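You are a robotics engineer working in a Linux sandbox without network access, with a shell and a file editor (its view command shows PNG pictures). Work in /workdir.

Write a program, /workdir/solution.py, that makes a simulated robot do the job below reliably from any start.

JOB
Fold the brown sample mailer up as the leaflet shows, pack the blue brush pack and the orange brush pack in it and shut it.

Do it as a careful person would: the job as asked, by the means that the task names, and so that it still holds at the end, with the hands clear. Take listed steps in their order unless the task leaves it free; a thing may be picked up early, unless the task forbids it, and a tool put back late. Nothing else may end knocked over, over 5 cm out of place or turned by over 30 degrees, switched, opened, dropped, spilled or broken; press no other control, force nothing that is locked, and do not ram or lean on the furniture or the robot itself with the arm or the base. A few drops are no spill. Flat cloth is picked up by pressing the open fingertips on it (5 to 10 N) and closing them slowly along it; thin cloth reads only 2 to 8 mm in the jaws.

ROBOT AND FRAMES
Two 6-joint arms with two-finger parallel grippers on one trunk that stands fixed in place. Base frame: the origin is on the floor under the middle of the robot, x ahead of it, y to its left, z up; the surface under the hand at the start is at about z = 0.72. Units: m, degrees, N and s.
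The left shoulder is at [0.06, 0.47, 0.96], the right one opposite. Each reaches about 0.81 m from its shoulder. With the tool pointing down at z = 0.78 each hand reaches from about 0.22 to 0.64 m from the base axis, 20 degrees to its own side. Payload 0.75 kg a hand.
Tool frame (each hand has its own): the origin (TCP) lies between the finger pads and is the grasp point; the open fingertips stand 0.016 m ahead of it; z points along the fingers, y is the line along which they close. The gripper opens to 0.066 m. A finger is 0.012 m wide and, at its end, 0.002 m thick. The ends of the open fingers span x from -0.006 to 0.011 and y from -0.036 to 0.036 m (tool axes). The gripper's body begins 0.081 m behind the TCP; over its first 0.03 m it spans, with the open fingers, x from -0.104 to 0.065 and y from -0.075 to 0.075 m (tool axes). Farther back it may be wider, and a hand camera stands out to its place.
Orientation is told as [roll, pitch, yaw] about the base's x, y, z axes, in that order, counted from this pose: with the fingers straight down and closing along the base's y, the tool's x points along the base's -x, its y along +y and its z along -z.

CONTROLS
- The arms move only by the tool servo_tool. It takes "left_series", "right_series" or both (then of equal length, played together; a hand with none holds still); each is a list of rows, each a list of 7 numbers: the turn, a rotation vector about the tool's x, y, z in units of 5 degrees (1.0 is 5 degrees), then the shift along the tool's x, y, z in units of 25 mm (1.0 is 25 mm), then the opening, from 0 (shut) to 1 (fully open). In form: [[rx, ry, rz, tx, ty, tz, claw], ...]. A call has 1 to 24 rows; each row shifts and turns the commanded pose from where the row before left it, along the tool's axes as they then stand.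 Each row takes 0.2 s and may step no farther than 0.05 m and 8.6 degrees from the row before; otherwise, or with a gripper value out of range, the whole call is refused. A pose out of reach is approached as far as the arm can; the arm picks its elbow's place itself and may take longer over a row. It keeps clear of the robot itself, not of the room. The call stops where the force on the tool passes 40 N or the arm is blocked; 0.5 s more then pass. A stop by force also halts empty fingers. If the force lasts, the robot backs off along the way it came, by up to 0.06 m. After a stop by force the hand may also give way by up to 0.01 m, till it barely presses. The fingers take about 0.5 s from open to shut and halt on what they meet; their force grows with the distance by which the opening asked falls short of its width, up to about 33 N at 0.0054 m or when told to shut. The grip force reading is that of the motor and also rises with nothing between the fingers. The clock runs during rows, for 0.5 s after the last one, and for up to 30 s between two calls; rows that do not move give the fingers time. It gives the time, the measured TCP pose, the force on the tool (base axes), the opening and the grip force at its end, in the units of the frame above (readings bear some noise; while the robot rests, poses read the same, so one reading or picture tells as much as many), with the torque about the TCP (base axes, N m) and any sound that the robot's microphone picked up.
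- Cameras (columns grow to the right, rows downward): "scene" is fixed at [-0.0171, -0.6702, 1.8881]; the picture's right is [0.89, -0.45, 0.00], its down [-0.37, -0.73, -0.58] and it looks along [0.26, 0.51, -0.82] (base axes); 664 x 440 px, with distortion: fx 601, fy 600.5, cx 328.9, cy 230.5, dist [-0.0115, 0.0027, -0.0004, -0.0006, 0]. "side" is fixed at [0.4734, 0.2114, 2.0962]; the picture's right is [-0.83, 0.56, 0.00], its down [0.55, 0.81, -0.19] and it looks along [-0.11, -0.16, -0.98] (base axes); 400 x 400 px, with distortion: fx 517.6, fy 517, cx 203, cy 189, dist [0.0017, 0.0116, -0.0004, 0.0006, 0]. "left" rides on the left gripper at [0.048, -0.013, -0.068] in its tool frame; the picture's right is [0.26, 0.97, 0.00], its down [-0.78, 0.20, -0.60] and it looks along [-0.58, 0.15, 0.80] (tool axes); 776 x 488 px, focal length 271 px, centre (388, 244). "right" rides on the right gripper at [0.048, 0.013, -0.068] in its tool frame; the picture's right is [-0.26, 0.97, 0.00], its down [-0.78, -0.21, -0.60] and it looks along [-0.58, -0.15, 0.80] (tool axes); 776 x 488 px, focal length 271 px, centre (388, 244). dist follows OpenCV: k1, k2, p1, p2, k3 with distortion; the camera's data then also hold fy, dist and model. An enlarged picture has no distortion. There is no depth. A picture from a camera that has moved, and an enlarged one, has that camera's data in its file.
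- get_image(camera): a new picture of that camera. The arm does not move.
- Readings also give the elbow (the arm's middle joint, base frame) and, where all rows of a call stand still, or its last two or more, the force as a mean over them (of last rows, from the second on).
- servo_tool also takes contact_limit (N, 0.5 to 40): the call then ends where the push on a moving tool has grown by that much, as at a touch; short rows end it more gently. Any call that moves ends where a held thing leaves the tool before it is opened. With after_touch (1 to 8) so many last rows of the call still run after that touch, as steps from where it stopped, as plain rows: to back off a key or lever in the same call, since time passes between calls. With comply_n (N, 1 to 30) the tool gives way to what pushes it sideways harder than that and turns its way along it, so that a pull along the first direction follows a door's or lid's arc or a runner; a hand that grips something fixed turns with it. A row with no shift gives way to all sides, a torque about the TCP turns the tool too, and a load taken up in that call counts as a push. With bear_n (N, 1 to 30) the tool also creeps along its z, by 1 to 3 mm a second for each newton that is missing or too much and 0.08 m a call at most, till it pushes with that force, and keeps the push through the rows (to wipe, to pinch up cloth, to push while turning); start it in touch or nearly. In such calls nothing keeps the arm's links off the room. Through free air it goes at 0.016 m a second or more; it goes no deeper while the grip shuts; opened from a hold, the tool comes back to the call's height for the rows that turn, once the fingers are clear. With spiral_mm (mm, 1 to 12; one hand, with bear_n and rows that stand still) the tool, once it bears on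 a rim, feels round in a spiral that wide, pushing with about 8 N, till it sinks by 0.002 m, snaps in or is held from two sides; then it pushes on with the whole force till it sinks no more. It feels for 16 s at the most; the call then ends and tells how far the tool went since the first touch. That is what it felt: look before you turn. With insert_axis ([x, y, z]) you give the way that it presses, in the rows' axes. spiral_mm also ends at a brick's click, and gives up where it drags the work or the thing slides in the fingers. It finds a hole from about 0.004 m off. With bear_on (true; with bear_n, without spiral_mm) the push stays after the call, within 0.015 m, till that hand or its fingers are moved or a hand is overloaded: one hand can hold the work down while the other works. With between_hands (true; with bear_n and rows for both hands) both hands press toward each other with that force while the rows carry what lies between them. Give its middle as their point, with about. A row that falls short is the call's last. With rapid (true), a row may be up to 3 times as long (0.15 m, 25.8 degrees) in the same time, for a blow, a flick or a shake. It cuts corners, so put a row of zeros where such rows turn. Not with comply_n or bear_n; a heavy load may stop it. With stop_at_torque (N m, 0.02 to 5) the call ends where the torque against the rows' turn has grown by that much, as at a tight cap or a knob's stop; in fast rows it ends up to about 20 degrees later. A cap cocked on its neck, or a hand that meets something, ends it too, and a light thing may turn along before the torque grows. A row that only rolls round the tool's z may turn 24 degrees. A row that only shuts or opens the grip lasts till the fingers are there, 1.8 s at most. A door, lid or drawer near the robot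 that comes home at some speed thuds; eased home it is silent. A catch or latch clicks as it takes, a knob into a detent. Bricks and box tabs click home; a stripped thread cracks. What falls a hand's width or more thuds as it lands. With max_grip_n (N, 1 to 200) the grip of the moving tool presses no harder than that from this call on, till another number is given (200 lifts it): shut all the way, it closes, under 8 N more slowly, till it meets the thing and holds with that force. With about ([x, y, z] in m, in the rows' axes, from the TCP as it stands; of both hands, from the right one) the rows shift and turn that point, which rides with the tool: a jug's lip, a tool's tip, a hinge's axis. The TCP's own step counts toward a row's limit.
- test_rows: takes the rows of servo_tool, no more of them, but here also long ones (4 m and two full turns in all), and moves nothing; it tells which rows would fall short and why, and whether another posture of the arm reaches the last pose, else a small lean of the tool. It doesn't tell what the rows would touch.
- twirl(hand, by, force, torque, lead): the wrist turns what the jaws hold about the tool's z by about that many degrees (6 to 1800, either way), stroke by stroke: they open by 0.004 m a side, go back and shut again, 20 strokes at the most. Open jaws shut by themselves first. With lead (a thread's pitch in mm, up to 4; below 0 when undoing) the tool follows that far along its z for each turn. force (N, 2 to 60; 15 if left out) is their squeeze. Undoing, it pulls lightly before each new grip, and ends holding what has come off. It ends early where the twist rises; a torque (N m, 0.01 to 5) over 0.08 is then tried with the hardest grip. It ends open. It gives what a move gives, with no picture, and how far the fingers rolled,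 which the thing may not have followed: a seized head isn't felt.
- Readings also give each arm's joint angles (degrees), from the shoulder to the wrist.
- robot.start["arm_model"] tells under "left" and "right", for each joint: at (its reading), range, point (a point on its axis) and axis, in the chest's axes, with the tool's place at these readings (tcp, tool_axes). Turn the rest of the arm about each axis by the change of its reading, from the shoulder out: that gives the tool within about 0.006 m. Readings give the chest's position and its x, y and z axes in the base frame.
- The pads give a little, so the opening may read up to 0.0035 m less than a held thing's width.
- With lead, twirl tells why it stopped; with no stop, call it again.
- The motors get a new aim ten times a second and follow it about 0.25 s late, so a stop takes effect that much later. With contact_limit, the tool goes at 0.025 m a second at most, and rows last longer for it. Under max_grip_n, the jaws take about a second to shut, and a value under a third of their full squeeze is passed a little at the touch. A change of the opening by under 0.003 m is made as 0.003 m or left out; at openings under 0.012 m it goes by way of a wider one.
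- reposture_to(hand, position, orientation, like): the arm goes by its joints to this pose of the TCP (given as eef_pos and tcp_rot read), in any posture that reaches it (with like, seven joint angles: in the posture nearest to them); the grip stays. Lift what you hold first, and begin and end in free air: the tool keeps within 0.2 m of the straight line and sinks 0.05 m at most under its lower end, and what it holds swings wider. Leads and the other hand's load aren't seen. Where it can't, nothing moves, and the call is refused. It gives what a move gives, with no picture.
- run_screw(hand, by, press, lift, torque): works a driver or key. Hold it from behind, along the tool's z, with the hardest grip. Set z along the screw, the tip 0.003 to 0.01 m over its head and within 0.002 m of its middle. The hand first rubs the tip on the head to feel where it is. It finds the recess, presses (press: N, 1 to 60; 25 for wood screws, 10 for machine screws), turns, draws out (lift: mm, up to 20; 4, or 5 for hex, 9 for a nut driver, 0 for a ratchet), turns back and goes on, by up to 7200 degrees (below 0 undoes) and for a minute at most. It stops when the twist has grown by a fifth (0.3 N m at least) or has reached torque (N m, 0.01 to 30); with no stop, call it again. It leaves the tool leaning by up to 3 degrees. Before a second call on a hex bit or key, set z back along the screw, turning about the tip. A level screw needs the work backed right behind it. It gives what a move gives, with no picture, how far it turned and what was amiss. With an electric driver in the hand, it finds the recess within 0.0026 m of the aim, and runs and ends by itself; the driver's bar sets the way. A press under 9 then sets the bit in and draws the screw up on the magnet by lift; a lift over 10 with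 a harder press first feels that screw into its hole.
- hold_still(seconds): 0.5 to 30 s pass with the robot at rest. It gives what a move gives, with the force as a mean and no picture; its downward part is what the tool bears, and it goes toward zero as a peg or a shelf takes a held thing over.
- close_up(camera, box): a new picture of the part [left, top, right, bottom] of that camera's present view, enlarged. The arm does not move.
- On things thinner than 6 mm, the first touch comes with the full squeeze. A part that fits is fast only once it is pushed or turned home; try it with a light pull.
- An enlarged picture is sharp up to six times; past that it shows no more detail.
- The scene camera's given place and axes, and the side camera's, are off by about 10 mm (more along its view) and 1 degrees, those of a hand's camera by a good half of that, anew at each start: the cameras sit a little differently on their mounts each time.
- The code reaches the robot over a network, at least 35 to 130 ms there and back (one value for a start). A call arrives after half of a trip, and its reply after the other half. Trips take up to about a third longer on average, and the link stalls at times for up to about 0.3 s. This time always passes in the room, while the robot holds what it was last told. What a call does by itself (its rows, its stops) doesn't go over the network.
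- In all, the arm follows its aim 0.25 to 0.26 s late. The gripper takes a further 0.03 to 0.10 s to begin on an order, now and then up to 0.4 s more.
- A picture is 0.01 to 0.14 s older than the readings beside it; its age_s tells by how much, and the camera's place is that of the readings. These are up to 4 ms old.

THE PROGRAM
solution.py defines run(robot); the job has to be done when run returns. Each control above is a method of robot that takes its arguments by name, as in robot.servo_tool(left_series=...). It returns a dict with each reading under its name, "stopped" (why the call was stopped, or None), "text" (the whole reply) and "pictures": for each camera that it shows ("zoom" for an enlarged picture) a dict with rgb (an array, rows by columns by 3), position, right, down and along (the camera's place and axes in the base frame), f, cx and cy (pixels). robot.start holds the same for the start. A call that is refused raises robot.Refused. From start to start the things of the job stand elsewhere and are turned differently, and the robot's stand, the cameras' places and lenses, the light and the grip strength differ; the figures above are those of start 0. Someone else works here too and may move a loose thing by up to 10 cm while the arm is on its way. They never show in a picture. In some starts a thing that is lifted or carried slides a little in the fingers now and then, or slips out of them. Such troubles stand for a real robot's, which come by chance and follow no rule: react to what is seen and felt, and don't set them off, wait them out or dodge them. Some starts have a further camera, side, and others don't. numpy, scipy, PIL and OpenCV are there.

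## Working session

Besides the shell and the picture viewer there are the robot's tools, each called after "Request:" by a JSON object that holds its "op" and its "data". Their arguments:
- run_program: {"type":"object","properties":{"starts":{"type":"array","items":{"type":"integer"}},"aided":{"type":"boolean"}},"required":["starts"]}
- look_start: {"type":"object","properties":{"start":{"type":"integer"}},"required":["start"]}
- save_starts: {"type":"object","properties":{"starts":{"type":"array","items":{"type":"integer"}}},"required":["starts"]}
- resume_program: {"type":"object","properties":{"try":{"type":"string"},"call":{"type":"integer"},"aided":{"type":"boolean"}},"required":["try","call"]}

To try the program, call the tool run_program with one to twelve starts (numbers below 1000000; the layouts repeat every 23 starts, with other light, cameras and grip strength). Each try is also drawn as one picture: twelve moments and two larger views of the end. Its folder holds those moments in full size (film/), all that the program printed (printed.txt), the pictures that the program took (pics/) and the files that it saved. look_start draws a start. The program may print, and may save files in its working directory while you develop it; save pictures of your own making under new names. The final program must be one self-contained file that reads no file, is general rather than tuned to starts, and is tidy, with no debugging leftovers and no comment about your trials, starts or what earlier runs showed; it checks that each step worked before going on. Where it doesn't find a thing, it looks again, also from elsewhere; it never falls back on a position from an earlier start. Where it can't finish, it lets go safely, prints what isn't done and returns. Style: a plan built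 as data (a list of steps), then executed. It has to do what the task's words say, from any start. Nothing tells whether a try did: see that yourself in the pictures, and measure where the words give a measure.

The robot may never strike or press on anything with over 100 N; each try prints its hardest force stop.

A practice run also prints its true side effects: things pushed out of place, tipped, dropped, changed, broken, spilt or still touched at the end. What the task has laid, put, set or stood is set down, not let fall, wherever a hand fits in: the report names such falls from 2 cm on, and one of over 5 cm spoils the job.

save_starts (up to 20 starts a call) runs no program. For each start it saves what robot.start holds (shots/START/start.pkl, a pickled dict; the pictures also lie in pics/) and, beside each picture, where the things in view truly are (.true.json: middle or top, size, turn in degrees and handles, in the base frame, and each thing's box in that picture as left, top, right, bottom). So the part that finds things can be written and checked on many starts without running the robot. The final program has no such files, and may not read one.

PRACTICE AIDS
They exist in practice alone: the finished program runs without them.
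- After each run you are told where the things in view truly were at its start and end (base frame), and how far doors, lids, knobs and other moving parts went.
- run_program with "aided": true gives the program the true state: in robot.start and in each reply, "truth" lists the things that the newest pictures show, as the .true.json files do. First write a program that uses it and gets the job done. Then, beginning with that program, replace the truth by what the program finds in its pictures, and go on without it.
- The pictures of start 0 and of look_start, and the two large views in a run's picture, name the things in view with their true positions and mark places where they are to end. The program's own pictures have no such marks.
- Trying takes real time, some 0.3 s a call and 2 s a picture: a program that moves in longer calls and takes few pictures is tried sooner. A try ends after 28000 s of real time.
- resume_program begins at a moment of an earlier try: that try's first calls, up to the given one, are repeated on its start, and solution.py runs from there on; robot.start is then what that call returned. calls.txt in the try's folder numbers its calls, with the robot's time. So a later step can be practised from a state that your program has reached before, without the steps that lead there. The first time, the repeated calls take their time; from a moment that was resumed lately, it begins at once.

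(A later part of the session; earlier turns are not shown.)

```bash
cd /workdir/dev && sed -n 171,330p steps.py; cat track.py rem.py go.py drv.py f.sh all.sh lg.sh
```

```text
    def at(a,gap=0,rise=0):
        A={name:np.interp(a,[0,50,95,150],[b.ang[name],88,88,73 if name=='back' else 88]),panel:a,'sway':(-10,0,9)}
        return poke(b,point(panel,A,(e*74,s*129,-4.5-gap))+UPWARD*rise,A,[panel])
    way=steer(b,h,[poke(b,np.array([e*80,s*158,48]),{},[panel]),at(start,12,4)]+[at(a) for a in np.linspace(start,157+5*b.attempt,9)]+[at(a) for a in (130,105,86)]+[at(86,14,4),poke(b,np.array([e*15,s*140,55]),{panel:86},[panel])])
    approach(b,rise=60,**{h:way[0]}); b.note('start',h)
    b.move(step=0.012,ang=6,**{h:way[1:11]}); b.note('ear in',h,az=90*s,el=50,half=0.17); b.wait(4)
    b.move(step=0.02,ang=7,**{h:way[11:]}); leave(b,h,rise=55); b.note('ear done',h); b.ang[panel]=90; look(b,h,panel,name)
def chain(h): return [k+h[0].upper() for k in ('outer','top','inner')]
def on_flap(h,r,*angles,X=6): return point(chain(h)[2],dict(zip(chain(h),angles)),(X,SIDE[h]*r,-1.35))
def flap_finger(b,h,which,P,up,w,most=32):
    s=SIDE[h]; return leaned(b,np.array(P,float),np.array([0,s*cos(up),sin(up)]),which*np.array([0,-s*sin(up),cos(up)]),w,dict.fromkeys(chain(h),0),most=most)
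def raise_wall(b,h):
    s=SIDE[h]; g=OTHER[h]; finger=lambda *v:flap_finger(b,h,-1,*v)
    enter=[finger((-24,s*y,z),45,66) for y,z in ((241,13),(208,11))]
    rise=[finger(on_flap(h,r,*A),up,66) for r,A,up in ((172,(12,1,1),42),(168,(30,2,1),38),(170,(50,3,2),32),(174,(72,4,3),28),(180,(90,9,6),26))]
    away=[finger((6,s*y,z),up,66) for y,z,up in ((150,68,26),(215,60,30),(240,75,34))]
    way=steer(b,h,enter+rise+away)
    p,R=b.arm[g].goal; edge=b.c+b.M@[0.0515,0,0]; turn=ex(b.M[:,1]*np.radians(18))
    b.arm[g].bear=np.zeros(3); b.move(**{g:[(edge+turn@(p-edge),turn@R,0)]})
    approach(b,rise=50,back=10,**{h:way[0]}); b.note('before',h)
    b.move(step=0.008,**{h:way[1:2]}); b.note('in',h)
    b.arm[g].bear=np.array([0,0,-10.]); b.move(**{g:[(p,R,0)]})
    b.move(step=0.008,**{h:way[2:7]}); b.note('up',h); b.wait(2); b.move(step=0.016,**{h:way[7:]}); leave(b,h,rise=70); b.note('raised',h); b.ang[chain(h)[0]]=48; look(b,h,chain(h)[0],views=1)
def draw_near(b,h):
    """carry the mailer, its flaps raised, to where both hands reach its side walls well"""
    grips=both_reach(b); last=[wall_jaws(b,OTHER[h],21,-6,8,most=20)]; P=np.vstack([outline(b.ang,0.008),block(np.linspace(-0.05,0.05,11),(-0.096,),(0,))[:,:2]])
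    route=find_place(b,P,(0.34,0.05,4),(0.02,0.04,8),0.14,lambda pose:reaches(b,OTHER[h],last,pose) and grips(pose),0.008); b.arm[h].bear=np.array([0,0,-2.]); carry(b,h,route); bear_down(b,h); look(b,OTHER[h],'back',views=1)
def make_room(b,h):
    """carry the mailer to where the tray is clear of its lid"""
    route=find_place(b,outline(b.ang,0.008),(0.345,0.155,3),(0.02,0.03,6),0.14,both_reach(b),0.008); b.arm[h].bear=np.array([0,0,-2.]); carry(b,h,route)
def fine(b,tag,h):
    n=h[0].upper(); print('   ',tag,b.st(h),*['%s=%.1f'%(k,b.T[LONG[k]]['now']) for k in ('front','back','fear'+n,'bear'+n,'outer'+n,'top'+n,'inner'+n)],'g%.0f'%b.arm[h].grip,b.r.report() if OFFLINE else '')
def square(b,h):
    """push the back wall upright by the lid and let it come back slowly, so that its ears lie low"""
    s=SIDE[h]; start=b.ang['back']+b.ang['lid']
    def at(a,gap=0,out=0): A={'back':min(a-b.ang['lid'],91),'lid':max(a-91,b.ang['lid'])}; return poke(b,point('lid',A,(208,s*(68+out),-3-gap)),A,['lid','tuck','wing'+h[0].upper()])
    way=steer(b,h,[at(start,22,25),at(start,14),at(90),at(99),at(90),at(80),at(80,10,25)],rigid=True)
    approach(b,rise=40,back=20,**{h:way[0]}); b.move(step=0.012,**{h:way[1:4]}); b.note('pushed',h,az=90,el=10); b.wait(1)
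    b.move(step=0.005,**{h:way[4:6]}); b.move(**{h:way[6:]}); leave(b,h,rise=40,back=20); b.ang['back']=84; look(b,h,'back',views=1)
def wall_jaws(b,h,low,lean,width,outer=90,most=36):
    """a station with the outer fingertip on the outer wall and the jaws across the rolled wall"""
    s=SIDE[h]; n=h[0].upper(); P=point('outer'+n,{'outer'+n:outer},(4,s*(92+low),-1.35+min(0,lean)*0.2)); lean+=90-outer
    return leaned(b,P,np.array([0,s*sin(lean),cos(lean)]),np.array([0,s*cos(lean),-sin(lean)]),width,dict.fromkeys(chain(h)+['fear'+n,'bear'+n],0),most=most,step=4,pivot=20)
def wring(b,h):
    """pinch the double wall and lean the hand inward, which shears the inner wall down into its slots"""
    s=SIDE[h]; g=OTHER[h]; b.jaws(h,12); a=b.arm[h]; p,R=a.goal; hold=b.arm[g].goal; y=R[:,1]*np.sign(R[:,1]@b.M[:,1]*s); pivot=p+(y*4-R[:,2]*14)/1000; foot=b.c+b.M[:,1]*s*0.095
    def about(at,t,p,R): turn=ex(b.M[:,0]*s*np.radians(t)); return at+turn@(p-at),turn@R
    for t in (12,18,20):
        leant=about(pivot,t,p-y*(30*sin(max(t-6,0)))/2000,R); options=[about(foot,-tip,*leant) for tip in range(t+1)]
        tip=int(np.argmax(room_near(b,h,*map(np.array,zip(*options)),a.qg)[1][:t+1]>3)); b.jaws(h,0,18)
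        if tip: b.arm[g].bear=np.zeros(3)
        b.move(step=0.004,ang=3,**{h:[(*options[tip],0)]},**{g:[(*about(foot,-tip,*hold),0)]}if tip else{}); fine(b,'wrung %d'%tip,h); b.jaws(h,a.width+6); fine(b,'eased',h)
        if tip: b.arm[g].bear=np.array([0,0,-10.]); b.move(**{h:[(p,R,a.claw)],g:[(*hold,0)]})
        if 'click' in b.heard: break
        b.move(**{h:[(p,R,16)]})
    b.move(**{h:[(p,R,32)]})
def roll_wall(b,h):
    s=SIDE[h]; X=4; n=h[0].upper(); finger=lambda *v:flap_finger(b,h,*v); on=lambda *v:on_flap(h,*v,X=X); outer,top,inner=[b.ang[k] for k in chain(h)]
    if b.ang['back']<83 or b.attempt or not b.latched: square(b,h)
    jaws=lambda *v:wall_jaws(b,h,*v)
    def pinch(T,d,low,outer=90,slack=0):
        top=min(90,0.8*T); y,z=(on(163+d,90,top,T-top)-[0,s*94.6,low])[1:]; return jaws(low,np.degrees(np.arctan2(z,-s*y)),np.hypot(y,z)+slack,outer)
    if top+inner<60:
        enter=[finger(-1,(X,s*250,35),36,32),finger(1,(X,s*205,58),36,32)]+[finger(1,on(r,*A),up,w) for r,A,up,w in ((192,(48,3,2),32,36),(192,(70,6,4),27,42),(192,(88,12,8),22,46))]
        enter+=[pinch(*w) for w in ((45,30,52),(68,31,50),(90,32,44))]
    else: enter=[pinch(105,34,41,a,slack) for a,slack in ((outer-12,26),(outer,16),(72,8))]
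    roll=[pinch(*w) for w in ((105,34,41),(120,37,37),(135,41,31),(148,46,26))]+[jaws(21,-6,w) for w in (28,20,14,8)]
    way=steer(b,h,enter+roll); b.heard=''
    approach(b,rise=70 if top+inner<60 else 30,back=10 if top+inner<60 else 40,**{h:way[0]}); b.note('before',h)
    for part in (way[1:-8],way[-8:-3],way[-3:]): b.move(step=0.008,kw={'max_grip_n':200},**{h:part}); fine(b,'roll',h)
    wring(b,h); leave(b,h,back=50,rise=50); b.note('side done',h,az=200)
    b.ang.update(zip(chain(h),(90,84,96) if 'click' in b.heard else (52,41,68))); look(b,h,*chain(h))
    if b.ang[chain(h)[0]]>82 and b.ang['top'+n]+b.ang['inner'+n]>160: b.latched.add(h)
PACKS=('blue brush pack','orange brush pack')
def find_pack(b,name):
    if OFFLINE: return
    scene_view(b); h='right'; Q=viewpoints(b,h,[np.array(b.T[name]['centre'])],(0.2,0.24,0.28)); Q=Q[gaps(b,h,Q,66)>40]; R=fkv(h,Q)[1]
    travel(b,h,Q[np.argmin(np.abs((Q-b.arm[h].qg)*[2,2,2,1,1,1]).max(1)+300*R[:,2,2])],66); b.wanted=(name,); snap(b,h)
def packed(b,name): X,Y,z=(b.T[name]['centre']-b.c)@b.M*1000; return abs(X)<45 and abs(Y)<40
def pack(b,name,X,lean,tilt=15):
    h='right'; look(b,h,'back','lid',views=1); find_pack(b,name); t=b.T[name]; M=ex([0,0,np.radians(t['yaw']-90)]); c=np.array(t['centre'])-[0,0,0.009]+getattr(b,'gauge',np.zeros(3))*[1,1,0]
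    T=ex([0,-np.radians(lean),0])@ex([-np.radians(tilt),0,0]); grip=np.array([0,-42,7.]); low=(block((-19,19),(-67,67),(0,18))@T.T)[:,2].min()
    ways=[(e,attitude(np.array([0,-sin(t),cos(t)]),np.array([0,m,0.])),t) for e in (M,M@ex([0,0,np.pi])) for t in range(6,55,8) for m in (1,-1)]
    def pick(rise,width): return np.array([c+e@(grip+[0,0,rise]-R@[4,0,16])/1000 for e,R,_ in ways]),np.array([e@R for e,R,_ in ways]),width,{},(),np.array([((t-30)/15)**2 for *_,t in ways])
    def put(X,Y,rise): return np.array([b.c+b.M@(T@(grip-R@[4,0,16])+[X-(T@grip)[0],Y,4-low+rise])/1000 for _,R,_ in ways]),np.array([b.M@T@R for _,R,_ in ways]),42,{},(),0
    aside=put(-20,-250,75); way=steer(b,h,[pick(0,58),pick(50,42),(aside[0],*pick(0,42)[1:5],0),aside,put(X-20,0,85),put(X-4,0,55),put(X,0,0)],rigid=True,turn=180)
    approach(b,rise=60,**{h:way[0]}); b.jaws(h,0,15); b.note('pack gripped',h); OFFLINE or snap(b,h)
    b.move(step=0.02,ang=7,**{h:[(p,R,0,q) for p,R,_,q in way[1:6]]}); b.move(step=0.008,**{h:[way[6][:2]+(0,)]}); b.note('pack down',h,az=-90,el=10)
    b.jaws(h,45); b.move(**{h:[b.here(h,(0,0,25),width=45),b.here(h,(-15,0,90),width=45)]}); b.note('pack in',h,az=180,el=70); b.wanted=(name,); OFFLINE or snap(b,h)
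    t=b.T[name]; print('   pack at',((t['centre']-b.c)@b.M*1000).round(),round(t['yaw']-np.degrees(rv(b.M)[2]))%180,round(t['tilt']))
def beside(b,h,panel,A,P,width,finger,leans,pushed=(),best=0):
    """a station for a hand that comes from the side with its jaws across a panel of the lid"""
    s=SIDE[h]; ways=[(t,m) for t in leans for m in (1,-1)]; Rs,ts=panel_frames(A); turn=Rs[NAMES.index(panel)]
    ws=[b.tip(P,turn@(sin(t),s*cos(t),0),turn@(m*cos(t),-m*s*sin(t),0),width,None if finger is None else turn@(0,0,finger)) for t,m in ways]
    return np.array([w[0] for w in ws]),np.array([w[1] for w in ws]),width,A,pushed,np.array([((t-best)/20)**2 for t,m in ways])
def tuck(b,h):
    s=SIDE[h]; A0={k:b.ang[k] for k in ('back','lid','tuck')}
    def at(a,width=0,Y=60):
        A={**A0,'tuck':a,'lid':np.interp(a-A0['tuck'],[0,30],[A0['lid'],A0['lid']+4])}; st=beside(b,h,'tuck',A,point('tuck',A,(242,s*Y,0)),width,None,range(-16,49,8),best=8)
        return (*st[:3],{**A,'tuck':a+180},(),st[5])
    way=steer(b,h,[at(A0['tuck'],36,100),at(A0['tuck'],36)]+[at(a) for a in np.linspace(A0['tuck'],112,7)[1:]]+[at(66),at(66,30),at(66,30,100)],rigid=True)
    approach(b,rise=30,back=20,**{h:way[0]}); b.move(**{h:way[1:2]}); b.jaws(h,0,30); b.note('flap gripped',h,az=200)
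    b.move(step=0.008,ang=6,**{h:way[2:8]}); b.note('flap folded',h,az=200); b.wait(3); b.move(ang=6,**{h:way[8:]}); leave(b,h,rise=30,back=20); b.note('flap done',h); b.ang['tuck']=65; look(b,h,'tuck','lid',views=1)
def wing(b,h):
    s=SIDE[h]; name='wing'+h[0].upper(); A0={k:b.ang[k] for k in ('back','lid')}; start=b.ang[name]
    def at(a,width=66,gap=0,out=0,give=0):
        A={**A0,name:a,'lid':A0['lid']+give}; P=point(name,A,(172,s*(124+out),-2.5-gap)); st=beside(b,h,'lid',A,P,width,1,range(-8,41,8),[name],best=16); return st
    push=[at(a,give=np.interp(a,[start,start+20,70,110],[0,6,6,0])) for a in np.linspace(start,128,7)]
    way=steer(b,h,[at(start,gap=16,out=30),at(start,gap=14)]+push+[at(160,19.5-2*b.attempt),at(120),at(90),at(90,gap=25)],rigid=True)
    approach(b,rise=30,back=20,**{h:way[0]}); b.move(step=0.01,**{h:way[1:9]}); b.note('wing in',h,az=90*s,el=60); b.move(step=0.005,kw={'max_grip_n':200},**{h:way[9:10]}); b.note('wing over',h,az=90*s,el=60); b.wait(3)
    b.move(step=0.015,**{h:way[10:]}); leave(b,h,rise=30,back=40); b.note('wing done',h); b.ang[name]=92; look(b,h,name,'lid',views=1)
def shut(b,h):
    s=SIDE[h]; L0,F0=b.ang['lid'],b.ang['tuck']; d=32
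    def vee(L,F,gap=0,width=None,roll=0,Y=45):
        A={'back':b.ang['back'],'lid':L+90-b.ang['back'],'tuck':F}; rear,front=point('lid',A,(214.1-d,s*Y,-1.35)),point('tuck',A,(214.1+d,s*Y,-1.35))
        across=ex([0,np.radians(roll),0])@unit(rear-front); up=np.cross(across,[0,1.,0])
        return leaned(b,rear+up*gap,unit(up+[0,s,0]),across,np.linalg.norm(rear-front) if width is None else width,A,['lid','tuck'],most=40,scale=30)
    L0+=b.ang['back']-90; fold=[vee(L,np.interp(L,[L0,max(44,L0+1)],[F0,114])) for L in np.linspace(L0,66,8)]
    way=steer(b,h,[vee(L0,F0,25,66),vee(L0,F0,3,66)]+fold+[vee(68,100,0,50,10),vee(76,96,0,66,25),vee(84,92,0,66,36),vee(90,90,0,66,45)])
    approach(b,rise=30,back=20,**{h:way[0]}); b.move(**{h:way[1:3]}); b.note('vee',h,az=90*s,el=5)
    for i,k in ((3,6),(6,8),(8,10),(10,12),(12,14)): b.move(step=0.007,kw={'max_grip_n':200},**{h:way[i:k]}); b.note('shut%d'%k,h,az=-90*s,el=5)
    b.press(tries=2,**{h:(0,0,-6)}); b.note('pressed',h); b.wait(5); leave(b,h,rise=60); b.note('shut',h,az=200); b.ang.update(lid=90,tuck=90); look(b,h,'lid','tuck'); b.note('later',h)
def back_off(b):
    """open both hands, lift them clear and look again"""
    for h in HANDS:
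        a=b.arm[h]; a.goal=a.pose; a.qg=a.q.copy(); a.cmd=a.rp,a.rR; a.qc=a.q.copy(); a.bear=np.zeros(3)
    for h in sorted(HANDS,key=lambda h:h==b.holder):
        for act in (lambda:b.jaws(h,min(66,b.arm[h].width+24)),lambda:b.move(**{h:[b.here(h,back=40)]}),lambda:b.move(**{h:[b.here(h,(0,0,60))]}),lambda:home(b,h)):
            try: act()
            except Short as why: print('   backing off:',why)
    b.holder=None
Step=namedtuple('Step','what act args holder hinges done tries',defaults=((),None,3))
def past(**angles): return lambda b:all(b.ang[k]>a for k,a in angles.items())
def side_steps(h):
    g=OTHER[h]; n=h[0].upper()
    return [Step('raise the %s outer wall'%h,raise_wall,(h,),g,chain(h),past(**{'outer'+n:32}))]+[Step('draw the mailer near',draw_near,(g,),g,())]*(h=='right')+[Step('roll the %s wall in'%h,roll_wall,(h,),g,chain(h),lambda b:h in b.latched)]
def ear_steps(h): return [Step('turn the %s %s ear in'%(h,wall),ear,(h,wall),OTHER[h],[wall[0]+'ear'+h[0].upper()],past(**{wall[0]+'ear'+h[0].upper():85})) for wall in ('back','front')]
STEPS=[Step('find the mailer',survey,(),None),Step('fold the front wall up',front_wall,(),None,['front'],past(front=70)),
 Step('lift a back ear',lift_ear,(),'pin',['bearL'],past(bearL=14)),Step('raise the back wall',raise_back,(),'pin',['back','bearL'],past(back=35)),Step('crease the back wall',press_back,(),'pin',['back'],past(back=72)),
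 Step('bring the mailer near',bring_near,(),None),*ear_steps('right'),*ear_steps('left'),*side_steps('left'),*side_steps('right'),Step('make room for packing',make_room,('left',),'left',()),
 *[Step('pack the '+name,pack,(name,*place),None,(),lambda b,name=name:packed(b,name)) for name,place in zip(PACKS,((22,30),(-14,10)))],
 Step('fold the tuck flap',tuck,('right',),'left',['tuck'],past(tuck=50)),Step('fold the right wing',wing,('right',),'left',['wingR'],past(wingR=86)),Step('fold the left wing',wing,('left',),'right',['wingL'],past(wingL=86)),
 Step('shut the lid',shut,('left',),None,['lid','tuck'],past(lid=82,tuck=75))]
def attempt(b,step):
    """do one step till its check is met"""
    for b.attempt in range(step.tries):
        try:
            hold_by(b,step.holder); step.act(b,*step.args)
            if step.done is None or step.done(b): return True
            print('   not yet:',step.what)
        except Short as why:
            print('   Short',why,[(f.name,f.lineno) for f in __import__('traceback').extract_tb(why.__traceback__)][1:]); b.note('stopped',*HANDS,az=200); back_off(b); look(b,'left',*step.hinges)
            if step.done and step.done(b): return True
    return False
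def visible_edges(view,pose,angles):
    """the cut edges that this view shows against other parts of the mailer"""
    Rs,ts=panel_frames(angles); M,c=turned(pose); W=board_points(pose,angles,S_PANEL,S_POINT)
    return view.free(W)&(S_HINGE<0)&~hidden((W-c)@M,(view.p-c)@M,Rs,ts,S_PANEL,0.004)
def unpack(x): return x[:3]*[0.001,0.001,np.pi/180],dict(zip(HINGES,x[3:]))
def state_of(b): return np.r_[pose_of(b)*[1000,1000,180/np.pi],[b.ang[n] for n in HINGES]]
def blind_view(b,h,pic,R,p,q):
    view=View(pic,R,p); a=b.arm[h]; grow=max(1,round(4*view.f/271))
    for P in arm_parts(a,q)[:4]+arm_parts(b.arm[OTHER[h]]): view.fill(view.blind,P,grow)
    return view
def best_view(b,h,wanted,known,used):
    """the joint angles from which a picture tells most about the mailer's place and the wanted hinges, and what is known then"""
    a=b.arm[h]; x=state_of(b); pose,angles=unpack(x); points=lambda x:board_points(*unpack(x),S_PANEL,S_POINT); W=points(x)
    moves=np.stack([points(x+d)-W for d in np.eye(len(x))*0.1],1)/0.1; ahead=board_points(pose,angles,S_PANEL,S_POINT+S_DIR*0.001)
    targets=[b.c+UPWARD*0.03]+[W[S_PANEL==NAMES.index(n)].mean(0) for n in wanted]
    Q=viewpoints(b,h,targets,(0.16,0.2,0.25,0.3),400); Q=Q[(gaps(b,h,Q,66)>28)&np.all([np.abs(Q-q).max(1)>18 for q in [np.full(6,999)]+used],axis=0)][:140]; care=np.array([1,1,2]+[0.3*(n in wanted) for n in HINGES])**2; options=[]
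    small=dict(rgb=np.zeros((163,259,3),np.uint8),f=271/3,cx=388/3,cy=244/3)
    for q in Q:
        view=blind_view(b,h,small,*a.camera(q),q); uv=view.pixels(W); along=view.pixels(ahead)-uv; size=np.linalg.norm(along,axis=1)[:,None]+1e-9; normal=along[:,::-1]*[1,-1]/size
        mask=silhouette(view,pose,angles); outer=np.minimum(view.at(mask,uv+2.5*normal),view.at(mask,uv-2.5*normal))<0.3
        weight=visible_edges(view,pose,angles)*np.where(outer,1,0.3)*np.sqrt(np.minimum(size[:,0]/0.4,1))
        turns=np.stack([np.cross(d,W-view.p)*0.003 for d in np.eye(3)]+[W*0+d*0.0007 for d in np.eye(3)],1)
        J=((view.pixels(W[:,None]+0.1*np.concatenate([moves,turns],1))-uv[:,None])*normal[:,None]).sum(-1)*10*weight[:,None]
        info=J.T@J+block_diag(known,np.eye(6)); spread=np.linalg.inv(info)[:-6,:-6]
        options.append((np.sqrt(care@np.diag(spread))+0.0012*np.abs((q-a.qg)*[2,2,2,1,1,1]).max(),q,spread))
    if not options: raise Short('the %s camera finds no viewpoint'%h)
    _,q,spread=min(options,key=lambda o:o[0])
    return q,np.linalg.inv(spread)
def look(b,h,*wanted,views=2):
    b.look()
    if OFFLINE and not globals().get('VIEWS'): return
    known=np.diag([1/10,1/10,1/5]+[1/20 if n in wanted else 1/4 for n in HINGES])**2
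    used=[]
    for _ in range(views+3):
        q,more=best_view(b,h,wanted,known,used); used.append(q); b.wanted=wanted
        try: travel(b,h,q,66)
        except Short as why: print('   no view',why); continue
        known=more; views-=1
        if not OFFLINE: snap(b,h)
        if not views: break
    b.look()
class Counted:
    def __init__(s,r,n): s.__dict__.update(r=r,n=n)
    def __getattr__(s,k):
        v=getattr(s.r,k)
        if k in('start','Refused'): return v
        def f(**kw): s.n+=1; return v(**kw)
        return f
def run(robot):
    import base64,traceback,sys,time
    real=sys.stdout; sys.stdout=open('log.txt','w',buffering=1)
    try: run2(robot)
    finally: sys.stdout=real
def run2(robot):
    import base64,traceback,time
    t0=time.time()
    r=Counted(robot,0); b=Rig(r)
    if STATE:
        n,d,arms=pickle.loads(base64.b64decode(STATE)); r.n=n; b.__dict__.update(d)
        for h in HANDS: b.arm[h].__dict__.update(arms[h])
        b.take(robot.start)
    try:
        for i in range(FROM,min(TO,len(STEPS))):
            st=STEPS[i]; b.tag=i; print('==',i,st.what,b.last['clock'],r.n,'real %.0f'%(time.time()-t0)); assert attempt(b,st),'gave up'
            pickle.dump((r.n,{k:v for k,v in b.__dict__.items() if k not in('r','arm','last')},{h:b.arm[h].__dict__ for h in HANDS}),open('st%d.pkl'%(i+1),'wb'))
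    except Exception as e:
        print(type(e).__name__,e,[(f.name,f.lineno) for f in traceback.extract_tb(e.__traceback__)][1:])
        if hasattr(b,'c'): b.note('fail',*HANDS)
    print('end',b.last['clock'],r.n,'real %.0f'%(time.time()-t0))
"""go.py start|rundir from to [shot-from] [extra files]: build solution.py for a remote test"""
import sys,base64,pickle,glob
w,a,z=sys.argv[1],int(sys.argv[2]),int(sys.argv[3]); shot=int(sys.argv[4]) if len(sys.argv)>4 else a; st=''; start=w
if a:
    d=glob.glob(f'/workdir/runs/{w}*')[0]; f=glob.glob(f'{d}/**/st{a}.pkl',recursive=True)[0]; raw=open(f,'rb').read(); st=base64.b64encode(raw).decode(); start=d.split('start')[-1]; print('resume',d,'call',pickle.loads(raw)[0])
src=''.join(open(f'/workdir/dev/{f}.py').read()+'\n' for f in ['lib0','kin','model','motion','plan','see','look','track','steps']+sys.argv[5:]+['rem'])
open('/workdir/solution.py','w').write(src+f'STATE={st!r}; FROM={a}; TO={z}; SHOT={shot}; START={int("".join(c for c in start if c.isdigit()))}\n')
import sys,os,traceback
import sim
for _f in ('lib0','kin','model','motion','plan','see','look','track','steps'): exec(compile(open(f'/workdir/dev/{_f}.py').read(),_f,'exec'))
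OFFLINE=True
if os.environ.get('X'): exec(compile(open('/workdir/dev/'+os.environ['X']+'.py').read(),'x','exec'))
n,a,z=map(int,sys.argv[1:4]); kw=eval('dict(%s)'%(sys.argv[4] if len(sys.argv)>4 else ''))
r=sim.Robot(n,**kw); b=Rig(r); os.makedirs('/tmp/ck',exist_ok=True)
if a:
    st,d=pickle.load(open(f'/tmp/ck/{n}_{a}.pkl','rb')); r.restore(st); b.__dict__.update(d)
try:
    for i in range(a,min(z,len(STEPS))):
        print('==',i,STEPS[i].what,'t=%.0f calls=%d'%(r.d.time,r.calls)); assert attempt(b,STEPS[i]),'gave up'
        pickle.dump((r.state(),{k:v for k,v in b.__dict__.items() if k!='r'}),open(f'/tmp/ck/{n}_{i+1}.pkl','wb'))
except Exception: print(traceback.format_exc(limit=-4)); b.note('fail',*HANDS,az=200)
if r.frames: r.frames=r.frames[-16:]; r.sheet()
#!/bin/bash
# f.sh layout from to : run offline, condensed
python3 drv.py $1 $2 $3 "mu_f=0.9,mu_c=0.7,mu_t=0.8" > /tmp/o$1.txt 2>&1; grep -v "travel" /tmp/o$1.txt | sed 's/[LR].tip[pm]>front:[0-9]* *//g' | cut -c1-${W:-200}
#!/bin/bash
# all.sh from to "grep pattern" kw layouts...
a=$1; z=$2; pat=$3; kw=$4; shift 4; mkdir -p /tmp/out
printf '%s\n' "$@" | OMP_NUM_THREADS=1 xargs -P${P:-2} -I{} sh -c "python3 drv.py {} $a $z '$kw' > /tmp/out/{}.txt 2>&1"
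for n in "$@"; do
 if grep -qE "^fail" /tmp/out/$n.txt; then echo "$n: $(grep '^==' /tmp/out/$n.txt | tail -1 | cut -d' ' -f2-5) $(grep -E '^(Short|Runt|.*Error)' /tmp/out/$n.txt | tail -1 | cut -c1-90) $(grep -oE 'File "steps", line [0-9]+' /tmp/out/$n.txt | tail -1| cut -d' ' -f4)"; fi
 grep -E "^($pat)" /tmp/out/$n.txt | sed "s/^/$n: /;s/F\[[^]]*\]//" | cut -c1-${W:-130}; done; echo finished
#!/bin/bash
# lg.sh run start from to
awk -v a=$3 -v z=$4 '/^== /{on=($2>=a&&$2<z)} on' /workdir/runs/$1_start$2/log.txt | grep -v "stops so far" | grep -Ev "${V:-travel|steer}" | sed 's/; the commanded pose is now the measured one//;s/the force on the tool passed its limit at//;s/(the readings are from after the stop)//' | cut -c1-${W:-150}
```

```bash
cd /workdir/dev && cat sim.py; ls /workdir/runs | tail -20; ls /workdir/runs/056_start25 | head -20; ls /workdir/runs/056_start25/pics | wc -l; df -h /workdir /tmp | cat
```

```text
"""My own rough model of the cell, built from measurements; used to check motions before trying them."""
import sys,time,copy,mujoco
for _f in ('lib0','kin','model'): exec(open(f'/workdir/dev/{_f}.py').read())
from scipy.spatial import ConvexHull
LAY=json.load(open('/workdir/dev/lay.json'))
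SIM_KP=np.array([2.7,4.8,4.5,1.5,2.8,0.5]); SIM_SAG=np.array([0,0.2,0.13,0.3,0.3,0]); SIM_PLAY=np.array([0.19,0.45,0.1,0.22,0.27,0.22]); SIM_PL=np.array([0,0.1,0.1,0,0,0])
LONG={'front':'front wall','back':'back wall','lid':'lid','tuck':'tuck flap'}
for n,s in (('L','left'),('R','right')):
    for k,v in dict(fear='front ear',bear='back ear',wing='lid wing',outer='outer wall',top='wall top',inner='inner wall').items(): LONG[k+n]=s+' '+v
HLEN=dict(front=180,back=180,lid=164,tuck=157,fear=58,bear=58,wing=91,outer=106,top=97,inner=97)
EAR='ear'
def V(a): return ' '.join('%.6f'%x for x in np.ravel(a))
def build(lay,mu_t,mu_f,mu_c):
    mesh=[]; 
    def panel(n):
        par,h,ax,o=PANELS[n]; o=np.array(o,float)
        if n.startswith('inner'): o=np.array([p for p in o if abs(p[1])<226]); o[:,1]=np.clip(o[:,1],-224.2,224.2)
        o=o[ConvexHull(o).vertices]; area=ConvexHull(o).volume*1e-6
        v=np.array([(*p,z) for p in o for z in (-1.35,1.35)])/1000; mesh.append(f'<mesh name="{n}" vertex="{V(v)}"/>')
        g=f'<geom name="{n}" type="mesh" mesh="{n}" mass="{area*0.7}" friction="{mu_c}" rgba=".7 .5 .3 1"/>'
        if n=='front':
            g=''
            for k,o in enumerate(([(-51.5,90),(-113.9,90),(-113.9,11.5),(-105,7),(-51.5,7)],[(-51.5,-90),(-113.9,-90),(-113.9,-11.5),(-105,-7),(-51.5,-7)],[(-51.5,7),(-104.5,7),(-104.5,-7),(-51.5,-7)])):
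                v=np.array([(*p,z) for p in o for z in (-1.35,1.35)])/1000; mesh.append(f'<mesh name="front{k}" vertex="{V(v)}"/>'); g+=f'<geom name="front{k}" type="mesh" mesh="front{k}" mass="{ConvexHull(o).volume*0.7e-6}" friction="{mu_c}" rgba=".7 .5 .3 1"/>'
        if n=='floor': g=''.join(f'<geom name="floor{i}" type="box" pos="{x} {y} 0" size="{a} {b} .00135" mass="{4*a*b*0.7}" friction="{mu_c}" rgba=".7 .5 .3 1"/>' for i,(x,y,a,b) in enumerate([(0,0,.0109,.0848),(.0312,0,.0203,.0933),(-.0312,0,.0203,.0933),(0,.0915,.0109,.0018),(0,-.0915,.0109,.0018)]))
        if n.startswith('inner'): g+=f'<geom name="tab{n[-1]}" type="box" pos="0 {np.sign(o[0,1])*.2245} 0" size=".009 .0025 .0012" mass="1e-4" friction="{mu_c}" rgba=".7 .3 .3 1"/>'
        kids=''.join(panel(m) for m in NAMES if PANELS[m][0]==n)
        if par is None:
            x,y,a=lay['m']; return f'<body name="floor" pos="{x} {y} .72135" euler="0 0 {a}"><freejoint name="floor"/>{g}{kids}</body>'
        k=0.16*(HLEN[n.rstrip('LR')]/106)**0.5
        return f'<body name="{n}"><joint name="{n}" pos="{h[0]/1000} {h[1]/1000} 0" axis="{ax[0]} {ax[1]} 0" stiffness="{k}" damping="{k*0.03}" armature="4e-5" frictionloss="0.005" solreffriction=".004 1" solimpfriction=".99 .999 .001" range="{-0.15 if n in ("lid","tuck") else -1.0} {2.5 if n in ('front','back') else 2.9}" solreflimit=".005 1" solimplimit=".99 .999 .001"/>{g}{kids}</body>'
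    blank=panel('floor')
    for sg,nm in ((1,'p'),(-1,'m')):
        v=[(x,sg*y,z) for z,xs,ys in ((16,(-1,9),(0,2)),(-4,(-9,16),(0,10.6))) for x in xs for y in ys]; mesh.append(f'<mesh name="tip{nm}" vertex="{V(np.array(v)/1000)}"/>')
        v=[(x,sg*y,z) for z,xs,ys in ((-4,(-9,16),(1,10.6)),(-40,(-24,30),(4.4,26)),(-50,(-28,34),(5,26)),(-70,(-28,34),(6.7,26))) for x in xs for y in ys]; mesh.append(f'<mesh name="fin{nm}" vertex="{V(np.array(v)/1000)}"/>')
    arms=''; act=''; eq=''; exc=''
    for h,sg in (('left',1),('right',-1)):
        J=lambda i,ax:f'<joint name="{h}{i}" axis="{ax}" armature="{0.25 if i<3 else 0.04}" solreffriction=".004 1" solimpfriction=".999 .9999 .001" frictionloss="0.1"/>'
        C=f'contype="{2 if sg>0 else 4}" conaffinity="{5 if sg>0 else 3}" friction="{mu_f}" rgba="{".3 .3 .5 1" if sg>0 else ".3 .5 .3 1"}" density="300" priority="1" solref=".004 1" solimp=".99 .998 .001"'
        fing=''.join(f'<body name="{h}f{nm}" gravcomp="1"><joint name="{h}f{nm}" type="slide" axis="0 {s} 0" range="0 .033" armature="0.5" damping="1"/><geom name="{h}.tip{nm}" type="mesh" mesh="tip{nm}" {C}/><geom name="{h}.fin{nm}" type="mesh" mesh="fin{nm}" {C}/></body>' for s,nm in ((1,'p'),(-1,'m')))
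        arms+=f'''<body name="{h}0" pos=".06 {.47*sg} .96" gravcomp="1">{J(0,f"0 0 {-sg}")}<inertial pos="0 0 0" mass=".5" diaginertia=".01 .01 .01"/>
<body gravcomp="1">{J(1,"0 1 0")}<geom name="{h}.upper" type="box" pos="0 0 .15" size=".02 .04 .15" {C}/><body pos=".06 0 .3" gravcomp="1">{J(2,"0 1 0")}<geom name="{h}.fore" type="box" pos="0 0 .1" size=".025 .04 .1" {C}/>
<body pos="0 0 .3" gravcomp="1">{J(3,f"0 0 {-sg}")}<geom name="{h}.fore2" type="box" pos="0 0 -.04" size=".025 .04 .06" {C}/><body gravcomp="1">{J(4,"0 1 0")}<geom name="{h}.wrist" type="box" pos="0 0 .035" size=".03 .04 .04" {C}/>
<body name="{h}" pos="0 0 {HAND}" gravcomp="1">{J(5,f"0 0 {-sg}")}<geom name="{h}.rail" type="box" pos="0 0 -.085" size=".03 .076 .015" {C}/><geom name="{h}.motor" type="box" pos="0 0 -.115" size=".03 .035 .015" {C}/>
<geom name="{h}.cam" type="box" pos=".048 {-sg*0.013} -.0835" size=".018 .014 .012" {C}/><geom name="{h}.mount" type="box" pos="-.067 0 -.108" size=".037 .024 .027" {C}/>{fing}</body></body></body></body></body></body>'''
        for i in range(6): act+=f'<position name="{h}{i}" joint="{h}{i}" kp="{SIM_KP[i]*57.3}" kv="{SIM_KP[i]*57.3*0.08}"/>'
        act+=f'<position name="{h}g" joint="{h}fp" kp="24000" kv="300" forcerange="-66 66"/>'
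        eq+=f'<joint joint1="{h}fp" joint2="{h}fm" solref=".004 1" solimp=".99 .999 .001"/>'; exc+=f'<exclude body1="{h}fp" body2="{h}fm"/>'
    P=S_POINT[:,:2]@ex([0,0,lay['m'][2]])[:2,:2].T+lay['m'][:2]; lo,hi=P[:,0].min()-0.012,P[:,0].max()+0.025
    x,y,a=lay['tray']
    things=f'<body name="tray" pos="{x} {y} .722" euler="0 0 {np.radians(a)}"><freejoint/><geom name="tray" type="box" size=".085 .095 .002" mass=".12" rgba=".15 .15 .15 1"/>'
    things+=''.join(f'<geom name="tray.{i}" type="box" pos="{p}" size="{s}" mass=".005" rgba=".15 .15 .15 1"/>' for i,(p,s) in enumerate((('.083 0 .004','.002 .095 .002'),('-.083 0 .004','.002 .095 .002'),('0 .093 .004','.085 .002 .002'),('0 -.093 .004','.085 .002 .002'))))+'</body>'
    for (x,y,a),n,c in zip(lay['packs'],('blue','orange'),('.2 .3 .8 1','.9 .4 .1 1')): things+=f'<body name="{n}" pos="{x} {y} .733" euler="0 0 {np.radians(a)}"><freejoint/><geom name="{n}" type="box" size=".0675 .019 .009" mass=".03" rgba="{c}"/></body>'
    return f'''<mujoco><compiler angle="radian" autolimits="true"/><option timestep="0.002" integrator="implicitfast" cone="elliptic" impratio="10" iterations="30" noslip_iterations="3" tolerance="1e-7"><flag multiccd="enable"/></option>
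<default><geom solref=".006 1" solimp=".95 .99 .001" friction="{mu_c}"/></default><asset>{"".join(mesh)}</asset><worldbody>
<geom name="table" type="plane" pos="{lo+.4} .1 .72" size=".4 .8 .002" friction="{mu_t}" rgba=".75 .75 .75 1"/><geom name="platform" type="box" pos="0.04 0 .70" size=".12 .6 .133" rgba=".4 .4 .4 1"/>
<geom name="leaflet" type="box" pos="{hi+.047} .15 .865" euler="0 .3 0" size=".002 .25 .15" rgba="1 1 .9 1"/>{blank}{things}{arms}</worldbody><actuator>{act}</actuator><equality>{eq}</equality><contact>{exc}</contact></mujoco>'''
class Robot:
    class Refused(Exception): pass
    def __init__(s,n,err=0,seed=0,mu_t=0.5,mu_f=0.5,mu_c=0.5):
        s.m=m=mujoco.MjModel.from_xml_string(build(LAY[n],mu_t,mu_f,mu_c)); s.d=d=mujoco.MjData(m); rng=np.random.default_rng(seed)
        s.hq=np.array([m.joint(k).qposadr[0] for k in HINGES]); s.set=np.zeros(len(HINGES)); s.latched=set(); s.worked=np.zeros(len(HINGES)); s.hj=np.array([m.joint(k).id for k in HINGES]); s.k0=m.jnt_stiffness[s.hj].copy()
        s.qi={h:np.array([m.joint(h+str(i)).qposadr[0] for i in range(6)]) for h in ('left','right')}; s.vi={h:np.array([m.joint(h+str(i)).dofadr[0] for i in range(6)]) for h in s.qi}
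        s.ai={h:m.actuator(h+'0').id for h in s.qi}; s.bias={h:rng.normal(0,1,6)*err*np.array([.08,.08,.08,.2,.2,.4]) for h in s.qi}
        s.cmd={'left':(np.array([.33,.12,1.04]),R0),'right':(np.array([.39,-.25,1.04]),R0)}; s.aim={}; s.now={}; s.claw={}; s.jaw={}; s.hits={}; s.label=''; s.calls=0; s.frames=[]
        for h in s.qi:
            s.aim[h]=ik(h,*s.cmd[h]); s.now[h]=s.aim[h].copy(); d.qpos[s.qi[h]]=np.radians(s.aim[h]+s.bias[h]); s.claw[h]=1; s.jaw[h]=0.033
            for k in 'pm': d.qpos[m.joint(h+'f'+k).qposadr[0]]=0.033
        s.gname=[m.geom(i).name.replace('front0','front').replace('front1','front').replace('front2','front').rstrip('01234') for i in range(m.ngeom)]; s.maxgrip={h:200 for h in s.qi}
        s.wait(0.5); d.time=0; s.start=s.reply(None)
    def state(s): return copy.deepcopy(({k:v for k,v in s.__dict__.items() if k not in('m','d','frames','start','gname')},s.d.qpos.copy(),s.d.qvel.copy(),s.d.time))
    def restore(s,st): st[0].pop('gname',0); s.__dict__.update(copy.deepcopy(st[0])); s.d.qpos[:]=st[1]; s.d.qvel[:]=st[2]; s.d.time=st[3]; s.wait(0.1); s.start=s.reply(None)
    def wait(s,T):
        m,d=s.m,s.d
        for _ in range(int(round(T/0.1))):
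            ff={}
            for h in s.qi:
                g=gravity(h,s.now[h]); ff[h]=SIM_SAG*g+np.array([0,0.15,-0.1,0,0,0])+s.bias[h]; m.dof_frictionloss[s.vi[h]]=SIM_KP*(SIM_PLAY+SIM_PL*abs(g))
                F=min(45,s.maxgrip[h]); m.actuator_forcerange[s.ai[h]+6]=(-F,66)
            for k in range(5):
                for h in s.qi:
                    s.now[h]+=(s.aim[h]-s.now[h])*0.16; d.ctrl[s.ai[h]:s.ai[h]+6]=np.radians(s.now[h]+ff[h])
                    v=0.0013 if s.maxgrip[h]>100 else 0.0006
                    s.jaw[h]+=np.clip((s.claw[h]*0.033 if s.claw[h]>0.001 else -0.003)-s.jaw[h],-v,v); d.ctrl[s.ai[h]+6]=s.jaw[h]
                th=np.degrees(d.qpos[s.hq]); e=th-s.set
                up=0.52*th-4.5; dn=th+np.maximum(8,0.3*s.set+8)
                s.set=np.where(e>0,np.maximum(s.set,up),np.minimum(s.set,dn)); s.set+=np.where(e>0,np.maximum(0.585*th-3-s.set,0),0)*0.02/1.3
                s.worked=np.maximum(s.worked,th); m.jnt_stiffness[s.hj]=s.k0*(0.5+1.25*np.exp(-s.worked/30)); m.dof_frictionloss[m.jnt_dofadr[s.hj]]=s.k0*0.5*0.08
                for n in 'LR':
                    i=[HINGES.index(k+n) for k in ('outer','top','inner')]
                    if n not in s.latched and th[i[0]]>84 and th[i].sum()>266 and th[i[1:]].sum()>174 and th[i[1]]>76: s.latched.add(n); s.sound='heard: click'
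                    if n in s.latched: s.set[i]=(92,92,92)
                m.qpos_spring[s.hq]=np.radians(s.set); mujoco.mj_step(m,d,10)
            s.scan()
    def scan(s):
        f=np.zeros(6); s.F={h:np.zeros(3) for h in s.qi}; tot={}
        for i,(a,b) in enumerate(s.d.contact.geom):
            A,B=s.gname[a],s.gname[b]; arm=[x.split('.')[0] in s.qi for x in (A,B)]
            if not any(arm) and not any(x.startswith(('tray','leaflet','platform')) for x in (A,B)): continue
            mujoco.mj_contactForce(s.m,s.d,i,f); F=s.d.contact.frame[i].reshape(3,3).T@f[:3]
            if arm[0]: s.F[A.split('.')[0]]-=F
            if arm[1]: s.F[B.split('.')[0]]+=F
            if not any(arm) and {A.split('.')[0],B.split('.')[0]}<={'tray','table','blue','orange'}: continue
            k=tuple(x for x in ((A,B) if arm[0] else (B,A))); tot[k]=tot.get(k,0)+f[0]
        for k,v in tot.items(): s.hits[k]=max(s.hits.get(k,0),v)
        s.touch=tot
    def report(s):
        t=' '.join('%s>%s:%.0f'%(a.replace('left','L').replace('right','R'),b,v) for (a,b),v in s.hits.items() if v>0.15); s.hits={}; return t
    def truth(s):
        d=s.d; out=[]
        for n,nm,off in (('floor','brown sample mailer',-90),('blue','blue brush pack',0),('orange','orange brush pack',0),('tray','black sample tray',0)):
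            b=d.body(n); R=b.xmat.reshape(3,3); out.append(dict(name=nm,centre=b.xpos.tolist(),yaw=np.degrees(np.arctan2(R[1,0],R[0,0]))+off,tilt=np.degrees(np.arccos(min(1,R[2,2])))))
        return out+[dict(name='brown sample mailer '+LONG[n],now=a) for n,a in zip(HINGES,np.degrees(d.qpos[s.hq]))]
    def reply(s,stop):
        r=dict(stopped=stop,text='stopped: '+stop if stop else '',clock=s.d.time,truth=s.truth(),pictures={}); r['text']+=s.__dict__.pop('sound',''); s.calls+=1
        if not r['text']: r['text']='clock'
        for h in s.qi:
            q=np.degrees(s.d.qpos[s.qi[h]])-s.bias[h]; p,R=fk(h,q)
            r.update({h+'_eef_pos':p.tolist(),h+'_tcp_rot':R2rpy(R).tolist(),h+'_wrist_force':s.F[h].tolist(),h+'_wrist_torque':[0,0,0],h+'_grip_width':max(0,2*s.d.qpos[s.m.joint(h+'fp').qposadr[0]]),h+'_gripper_force':max(0,-s.d.actuator_force[s.ai[h]+6]/2),h+'_joint angles':[*q[:2],0,*q[2:]]})
        return r
    def solve(s,h,p,R,like=None):
        Q=[ik(h,p,R,f) for f in (False,True)]; near=s.aim[h] if like is None else np.delete(like,2)
        if Q[0] is None: raise RuntimeError(h+' out of reach')
        q=min(Q,key=lambda q:np.abs(q-near).sum())
        if abs(q[4])<0.05: q[5]+=q[3]-near[3]; q[3]=near[3]
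        if (q<[-175,-104,2,-175,-105,-175]).any() or (q>[175,70,178,175,126,175]).any(): raise RuntimeError(f'{h} joint limit {q.round()}')
        B=p+np.array([(x,y,-70) for x in (-30,30) for y in (-76,76)]+[(66,0,-72),(-104,0,-110)])@R.T/1000
        if np.maximum(B[:,0]-0.174,B[:,2]-0.85).min()<0: raise RuntimeError(f'{h} meets the body')
        return q
    def servo_tool(s,left_series=None,right_series=None,max_grip_n=None,**kw):
        ser={h:v for h,v in (('left',left_series),('right',right_series)) if v}; n=len(next(iter(ser.values()))); assert n<=24 and not kw,kw
        for h in ser:
            if max_grip_n: s.maxgrip[h]=max_grip_n
        for i in range(n):
            to={}; T=2; dc=False
            for h,v in ser.items():
                r=np.array(v[i]); p,R=s.cmd[h]
                if np.linalg.norm(r[:3])*5>8.6 or np.linalg.norm(r[3:6])>2 or not 0<=r[6]<=1: raise s.Refused(f'row {r}')
                s.cmd[h]=(p+R@r[3:6]*0.025,R@ex(np.radians(r[:3]*5))); to[h]=(s.aim[h],s.solve(h,*s.cmd[h])); T=max(T,int(np.ceil(abs(to[h][1]-to[h][0]).max()/9)))
                if abs(to[h][1]-to[h][0]).max()>60: raise RuntimeError(f'{h} joint jump {to[h]}')
                if not r[:6].any() and abs(r[6]-s.claw[h])>0.05: T=max(T,12 if s.maxgrip[h]<100 else 6)
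                s.claw[h]=r[6]
            for k in range(T):
                for h,(a,b) in to.items(): s.aim[h]=a+(b-a)*(k+1)/T
                s.wait(0.1)
                big=max(np.linalg.norm(s.F[h]) for h in ser)>40; over=big and getattr(s,'big',False); s.big=big
                if over:
                    for h in ser: s.aim[h]=np.degrees(s.d.qpos[s.qi[h]])-s.bias[h]; s.cmd[h]=fk(h,s.aim[h])
                    s.wait(0.5); return s.reply('force')
        s.wait(0.5); return s.reply(None)
    def reposture_to(s,hand,position,orientation,like=None):
        s.cmd[hand]=(np.array(position),rpy2R(orientation)); a,b=s.aim[hand],s.solve(hand,*s.cmd[hand],like); T=int(abs(b-a).max()/6)+3
        for k in range(T): s.aim[hand]=a+(b-a)*(k+1)/T; s.wait(0.1)
        s.wait(0.5); return s.reply(None)
    def hold_still(s,seconds): s.wait(seconds); return s.reply(None)
    def faces(s):
        m,d=s.m,s.d; out=[]
        for i in range(m.ngeom):
            if m.geom_type[i]==7: k=m.geom_dataid[i]; v=m.mesh_vert[m.mesh_vertadr[k]:m.mesh_vertadr[k]+m.mesh_vertnum[k]]
            else: v=np.array([(x,y,z) for x in(-1,1) for y in(-1,1) for z in(-1,1)])*m.geom_size[i]-[0,0,.002*(m.geom_type[i]==0)]
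            out.append((s.gname[i],v@d.geom_xmat[i].reshape(3,3).T+d.geom_xpos[i],m.geom_rgba[i,:3]))
        return out
    def view(s,tag,az=200,el=35,half=0.2,at=(0,0,60),size=380):
        R=s.d.body('floor').xmat.reshape(3,3); M=ex([0,0,np.arctan2(R[1,0],R[0,0])]); c=s.d.body('floor').xpos+M@np.array(at)/1000
        az,el=np.radians([az,el]); e=M@np.array([np.cos(az)*np.cos(el),np.sin(az)*np.cos(el),np.sin(el)]); u=M@np.array([-np.sin(az),np.cos(az),0]); w=np.cross(e,u)
        im=np.full((size,size,3),255,np.uint8); zb=np.full((size,size),-9.); Y,X=np.mgrid[:size,:size]; k=size/2/half
        for n,v,col in s.faces():
            if n in('platform','leaflet') and el<1 or n.endswith('upper'): continue
            q=np.stack([(v-c)@u*k+size/2,-(v-c)@w*k+size/2,(v-c)@e],1); H=ConvexHull(v)
            for eq in np.unique(H.equations.round(5),axis=0):
                if eq[:3]@e<=0.01: continue
                p=q[abs(v@eq[:3]+eq[3])<3e-5]
                if len(p)<3: continue
                poly=cv2.convexHull(np.round(p[:,:2]*16).astype(np.int32)); mk=np.zeros((size,size),np.uint8); cv2.fillConvexPoly(mk,poly,1,shift=4); cv2.polylines(mk,[poly],True,2,1,shift=4)
                nu,nw,ne=eq[:3]@u,eq[:3]@w,eq[:3]@e; i=np.nonzero(mk); z=np.clip(p[0,2]-((X[i]-p[0,0])*nu-(Y[i]-p[0,1])*nw)/k/ne,p[:,2].min(),p[:,2].max()); ok=z>zb[i]; j=(i[0][ok],i[1][ok])
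                zb[j]=z[ok]; im[j]=np.clip(col*255*(0.8+0.4*eq[:3]@unit([-.4,.3,.85])),0,255)*np.where(mk[j]==2,0.6,1)[:,None]
        cv2.putText(im,tag,(3,14),0,0.45,(200,0,0),1); s.frames.append(im)
    def sheet(s,cols=4):
        f=s.frames+[s.frames[0]*0]*(-len(s.frames)%cols)
        Image.fromarray(np.vstack([np.hstack(f[i:i+cols]) for i in range(0,len(f),cols)])).save('/workdir/pics/m.png')
if __name__=='__main__':
    r=Robot(12); t=time.time(); r.wait(5); print(time.time()-t,r.d.ncon,r.report()); r.view('a',half=.4); r.view('b',az=180,el=89,half=.4); r.sheet(2)
046_start12
046_start2
046_start21
047_start12
048_start12
049_start12
050_start12
051_start12
052_start12
053_start12
054_start12
055_start12
056_start23
056_start25
056_start27
056_start29
056_start31
056_start34
056_start40
056_start45
calls.txt
film
film.png
k005.pkl
k007.pkl
k009.pkl
k011.pkl
k013.pkl
k015.pkl
k017.pkl
k020.pkl
k023.pkl
k025.pkl
k027.pkl
k030.pkl
k032.pkl
k034.pkl
k036.pkl
k051.pkl
k084.pkl
142
Filesystem      Size  Used Avail Use% Mounted on
/dev/vda        252G  2.4G   79G   3% /
/dev/vda        252G  2.4G   79G   3% /
```

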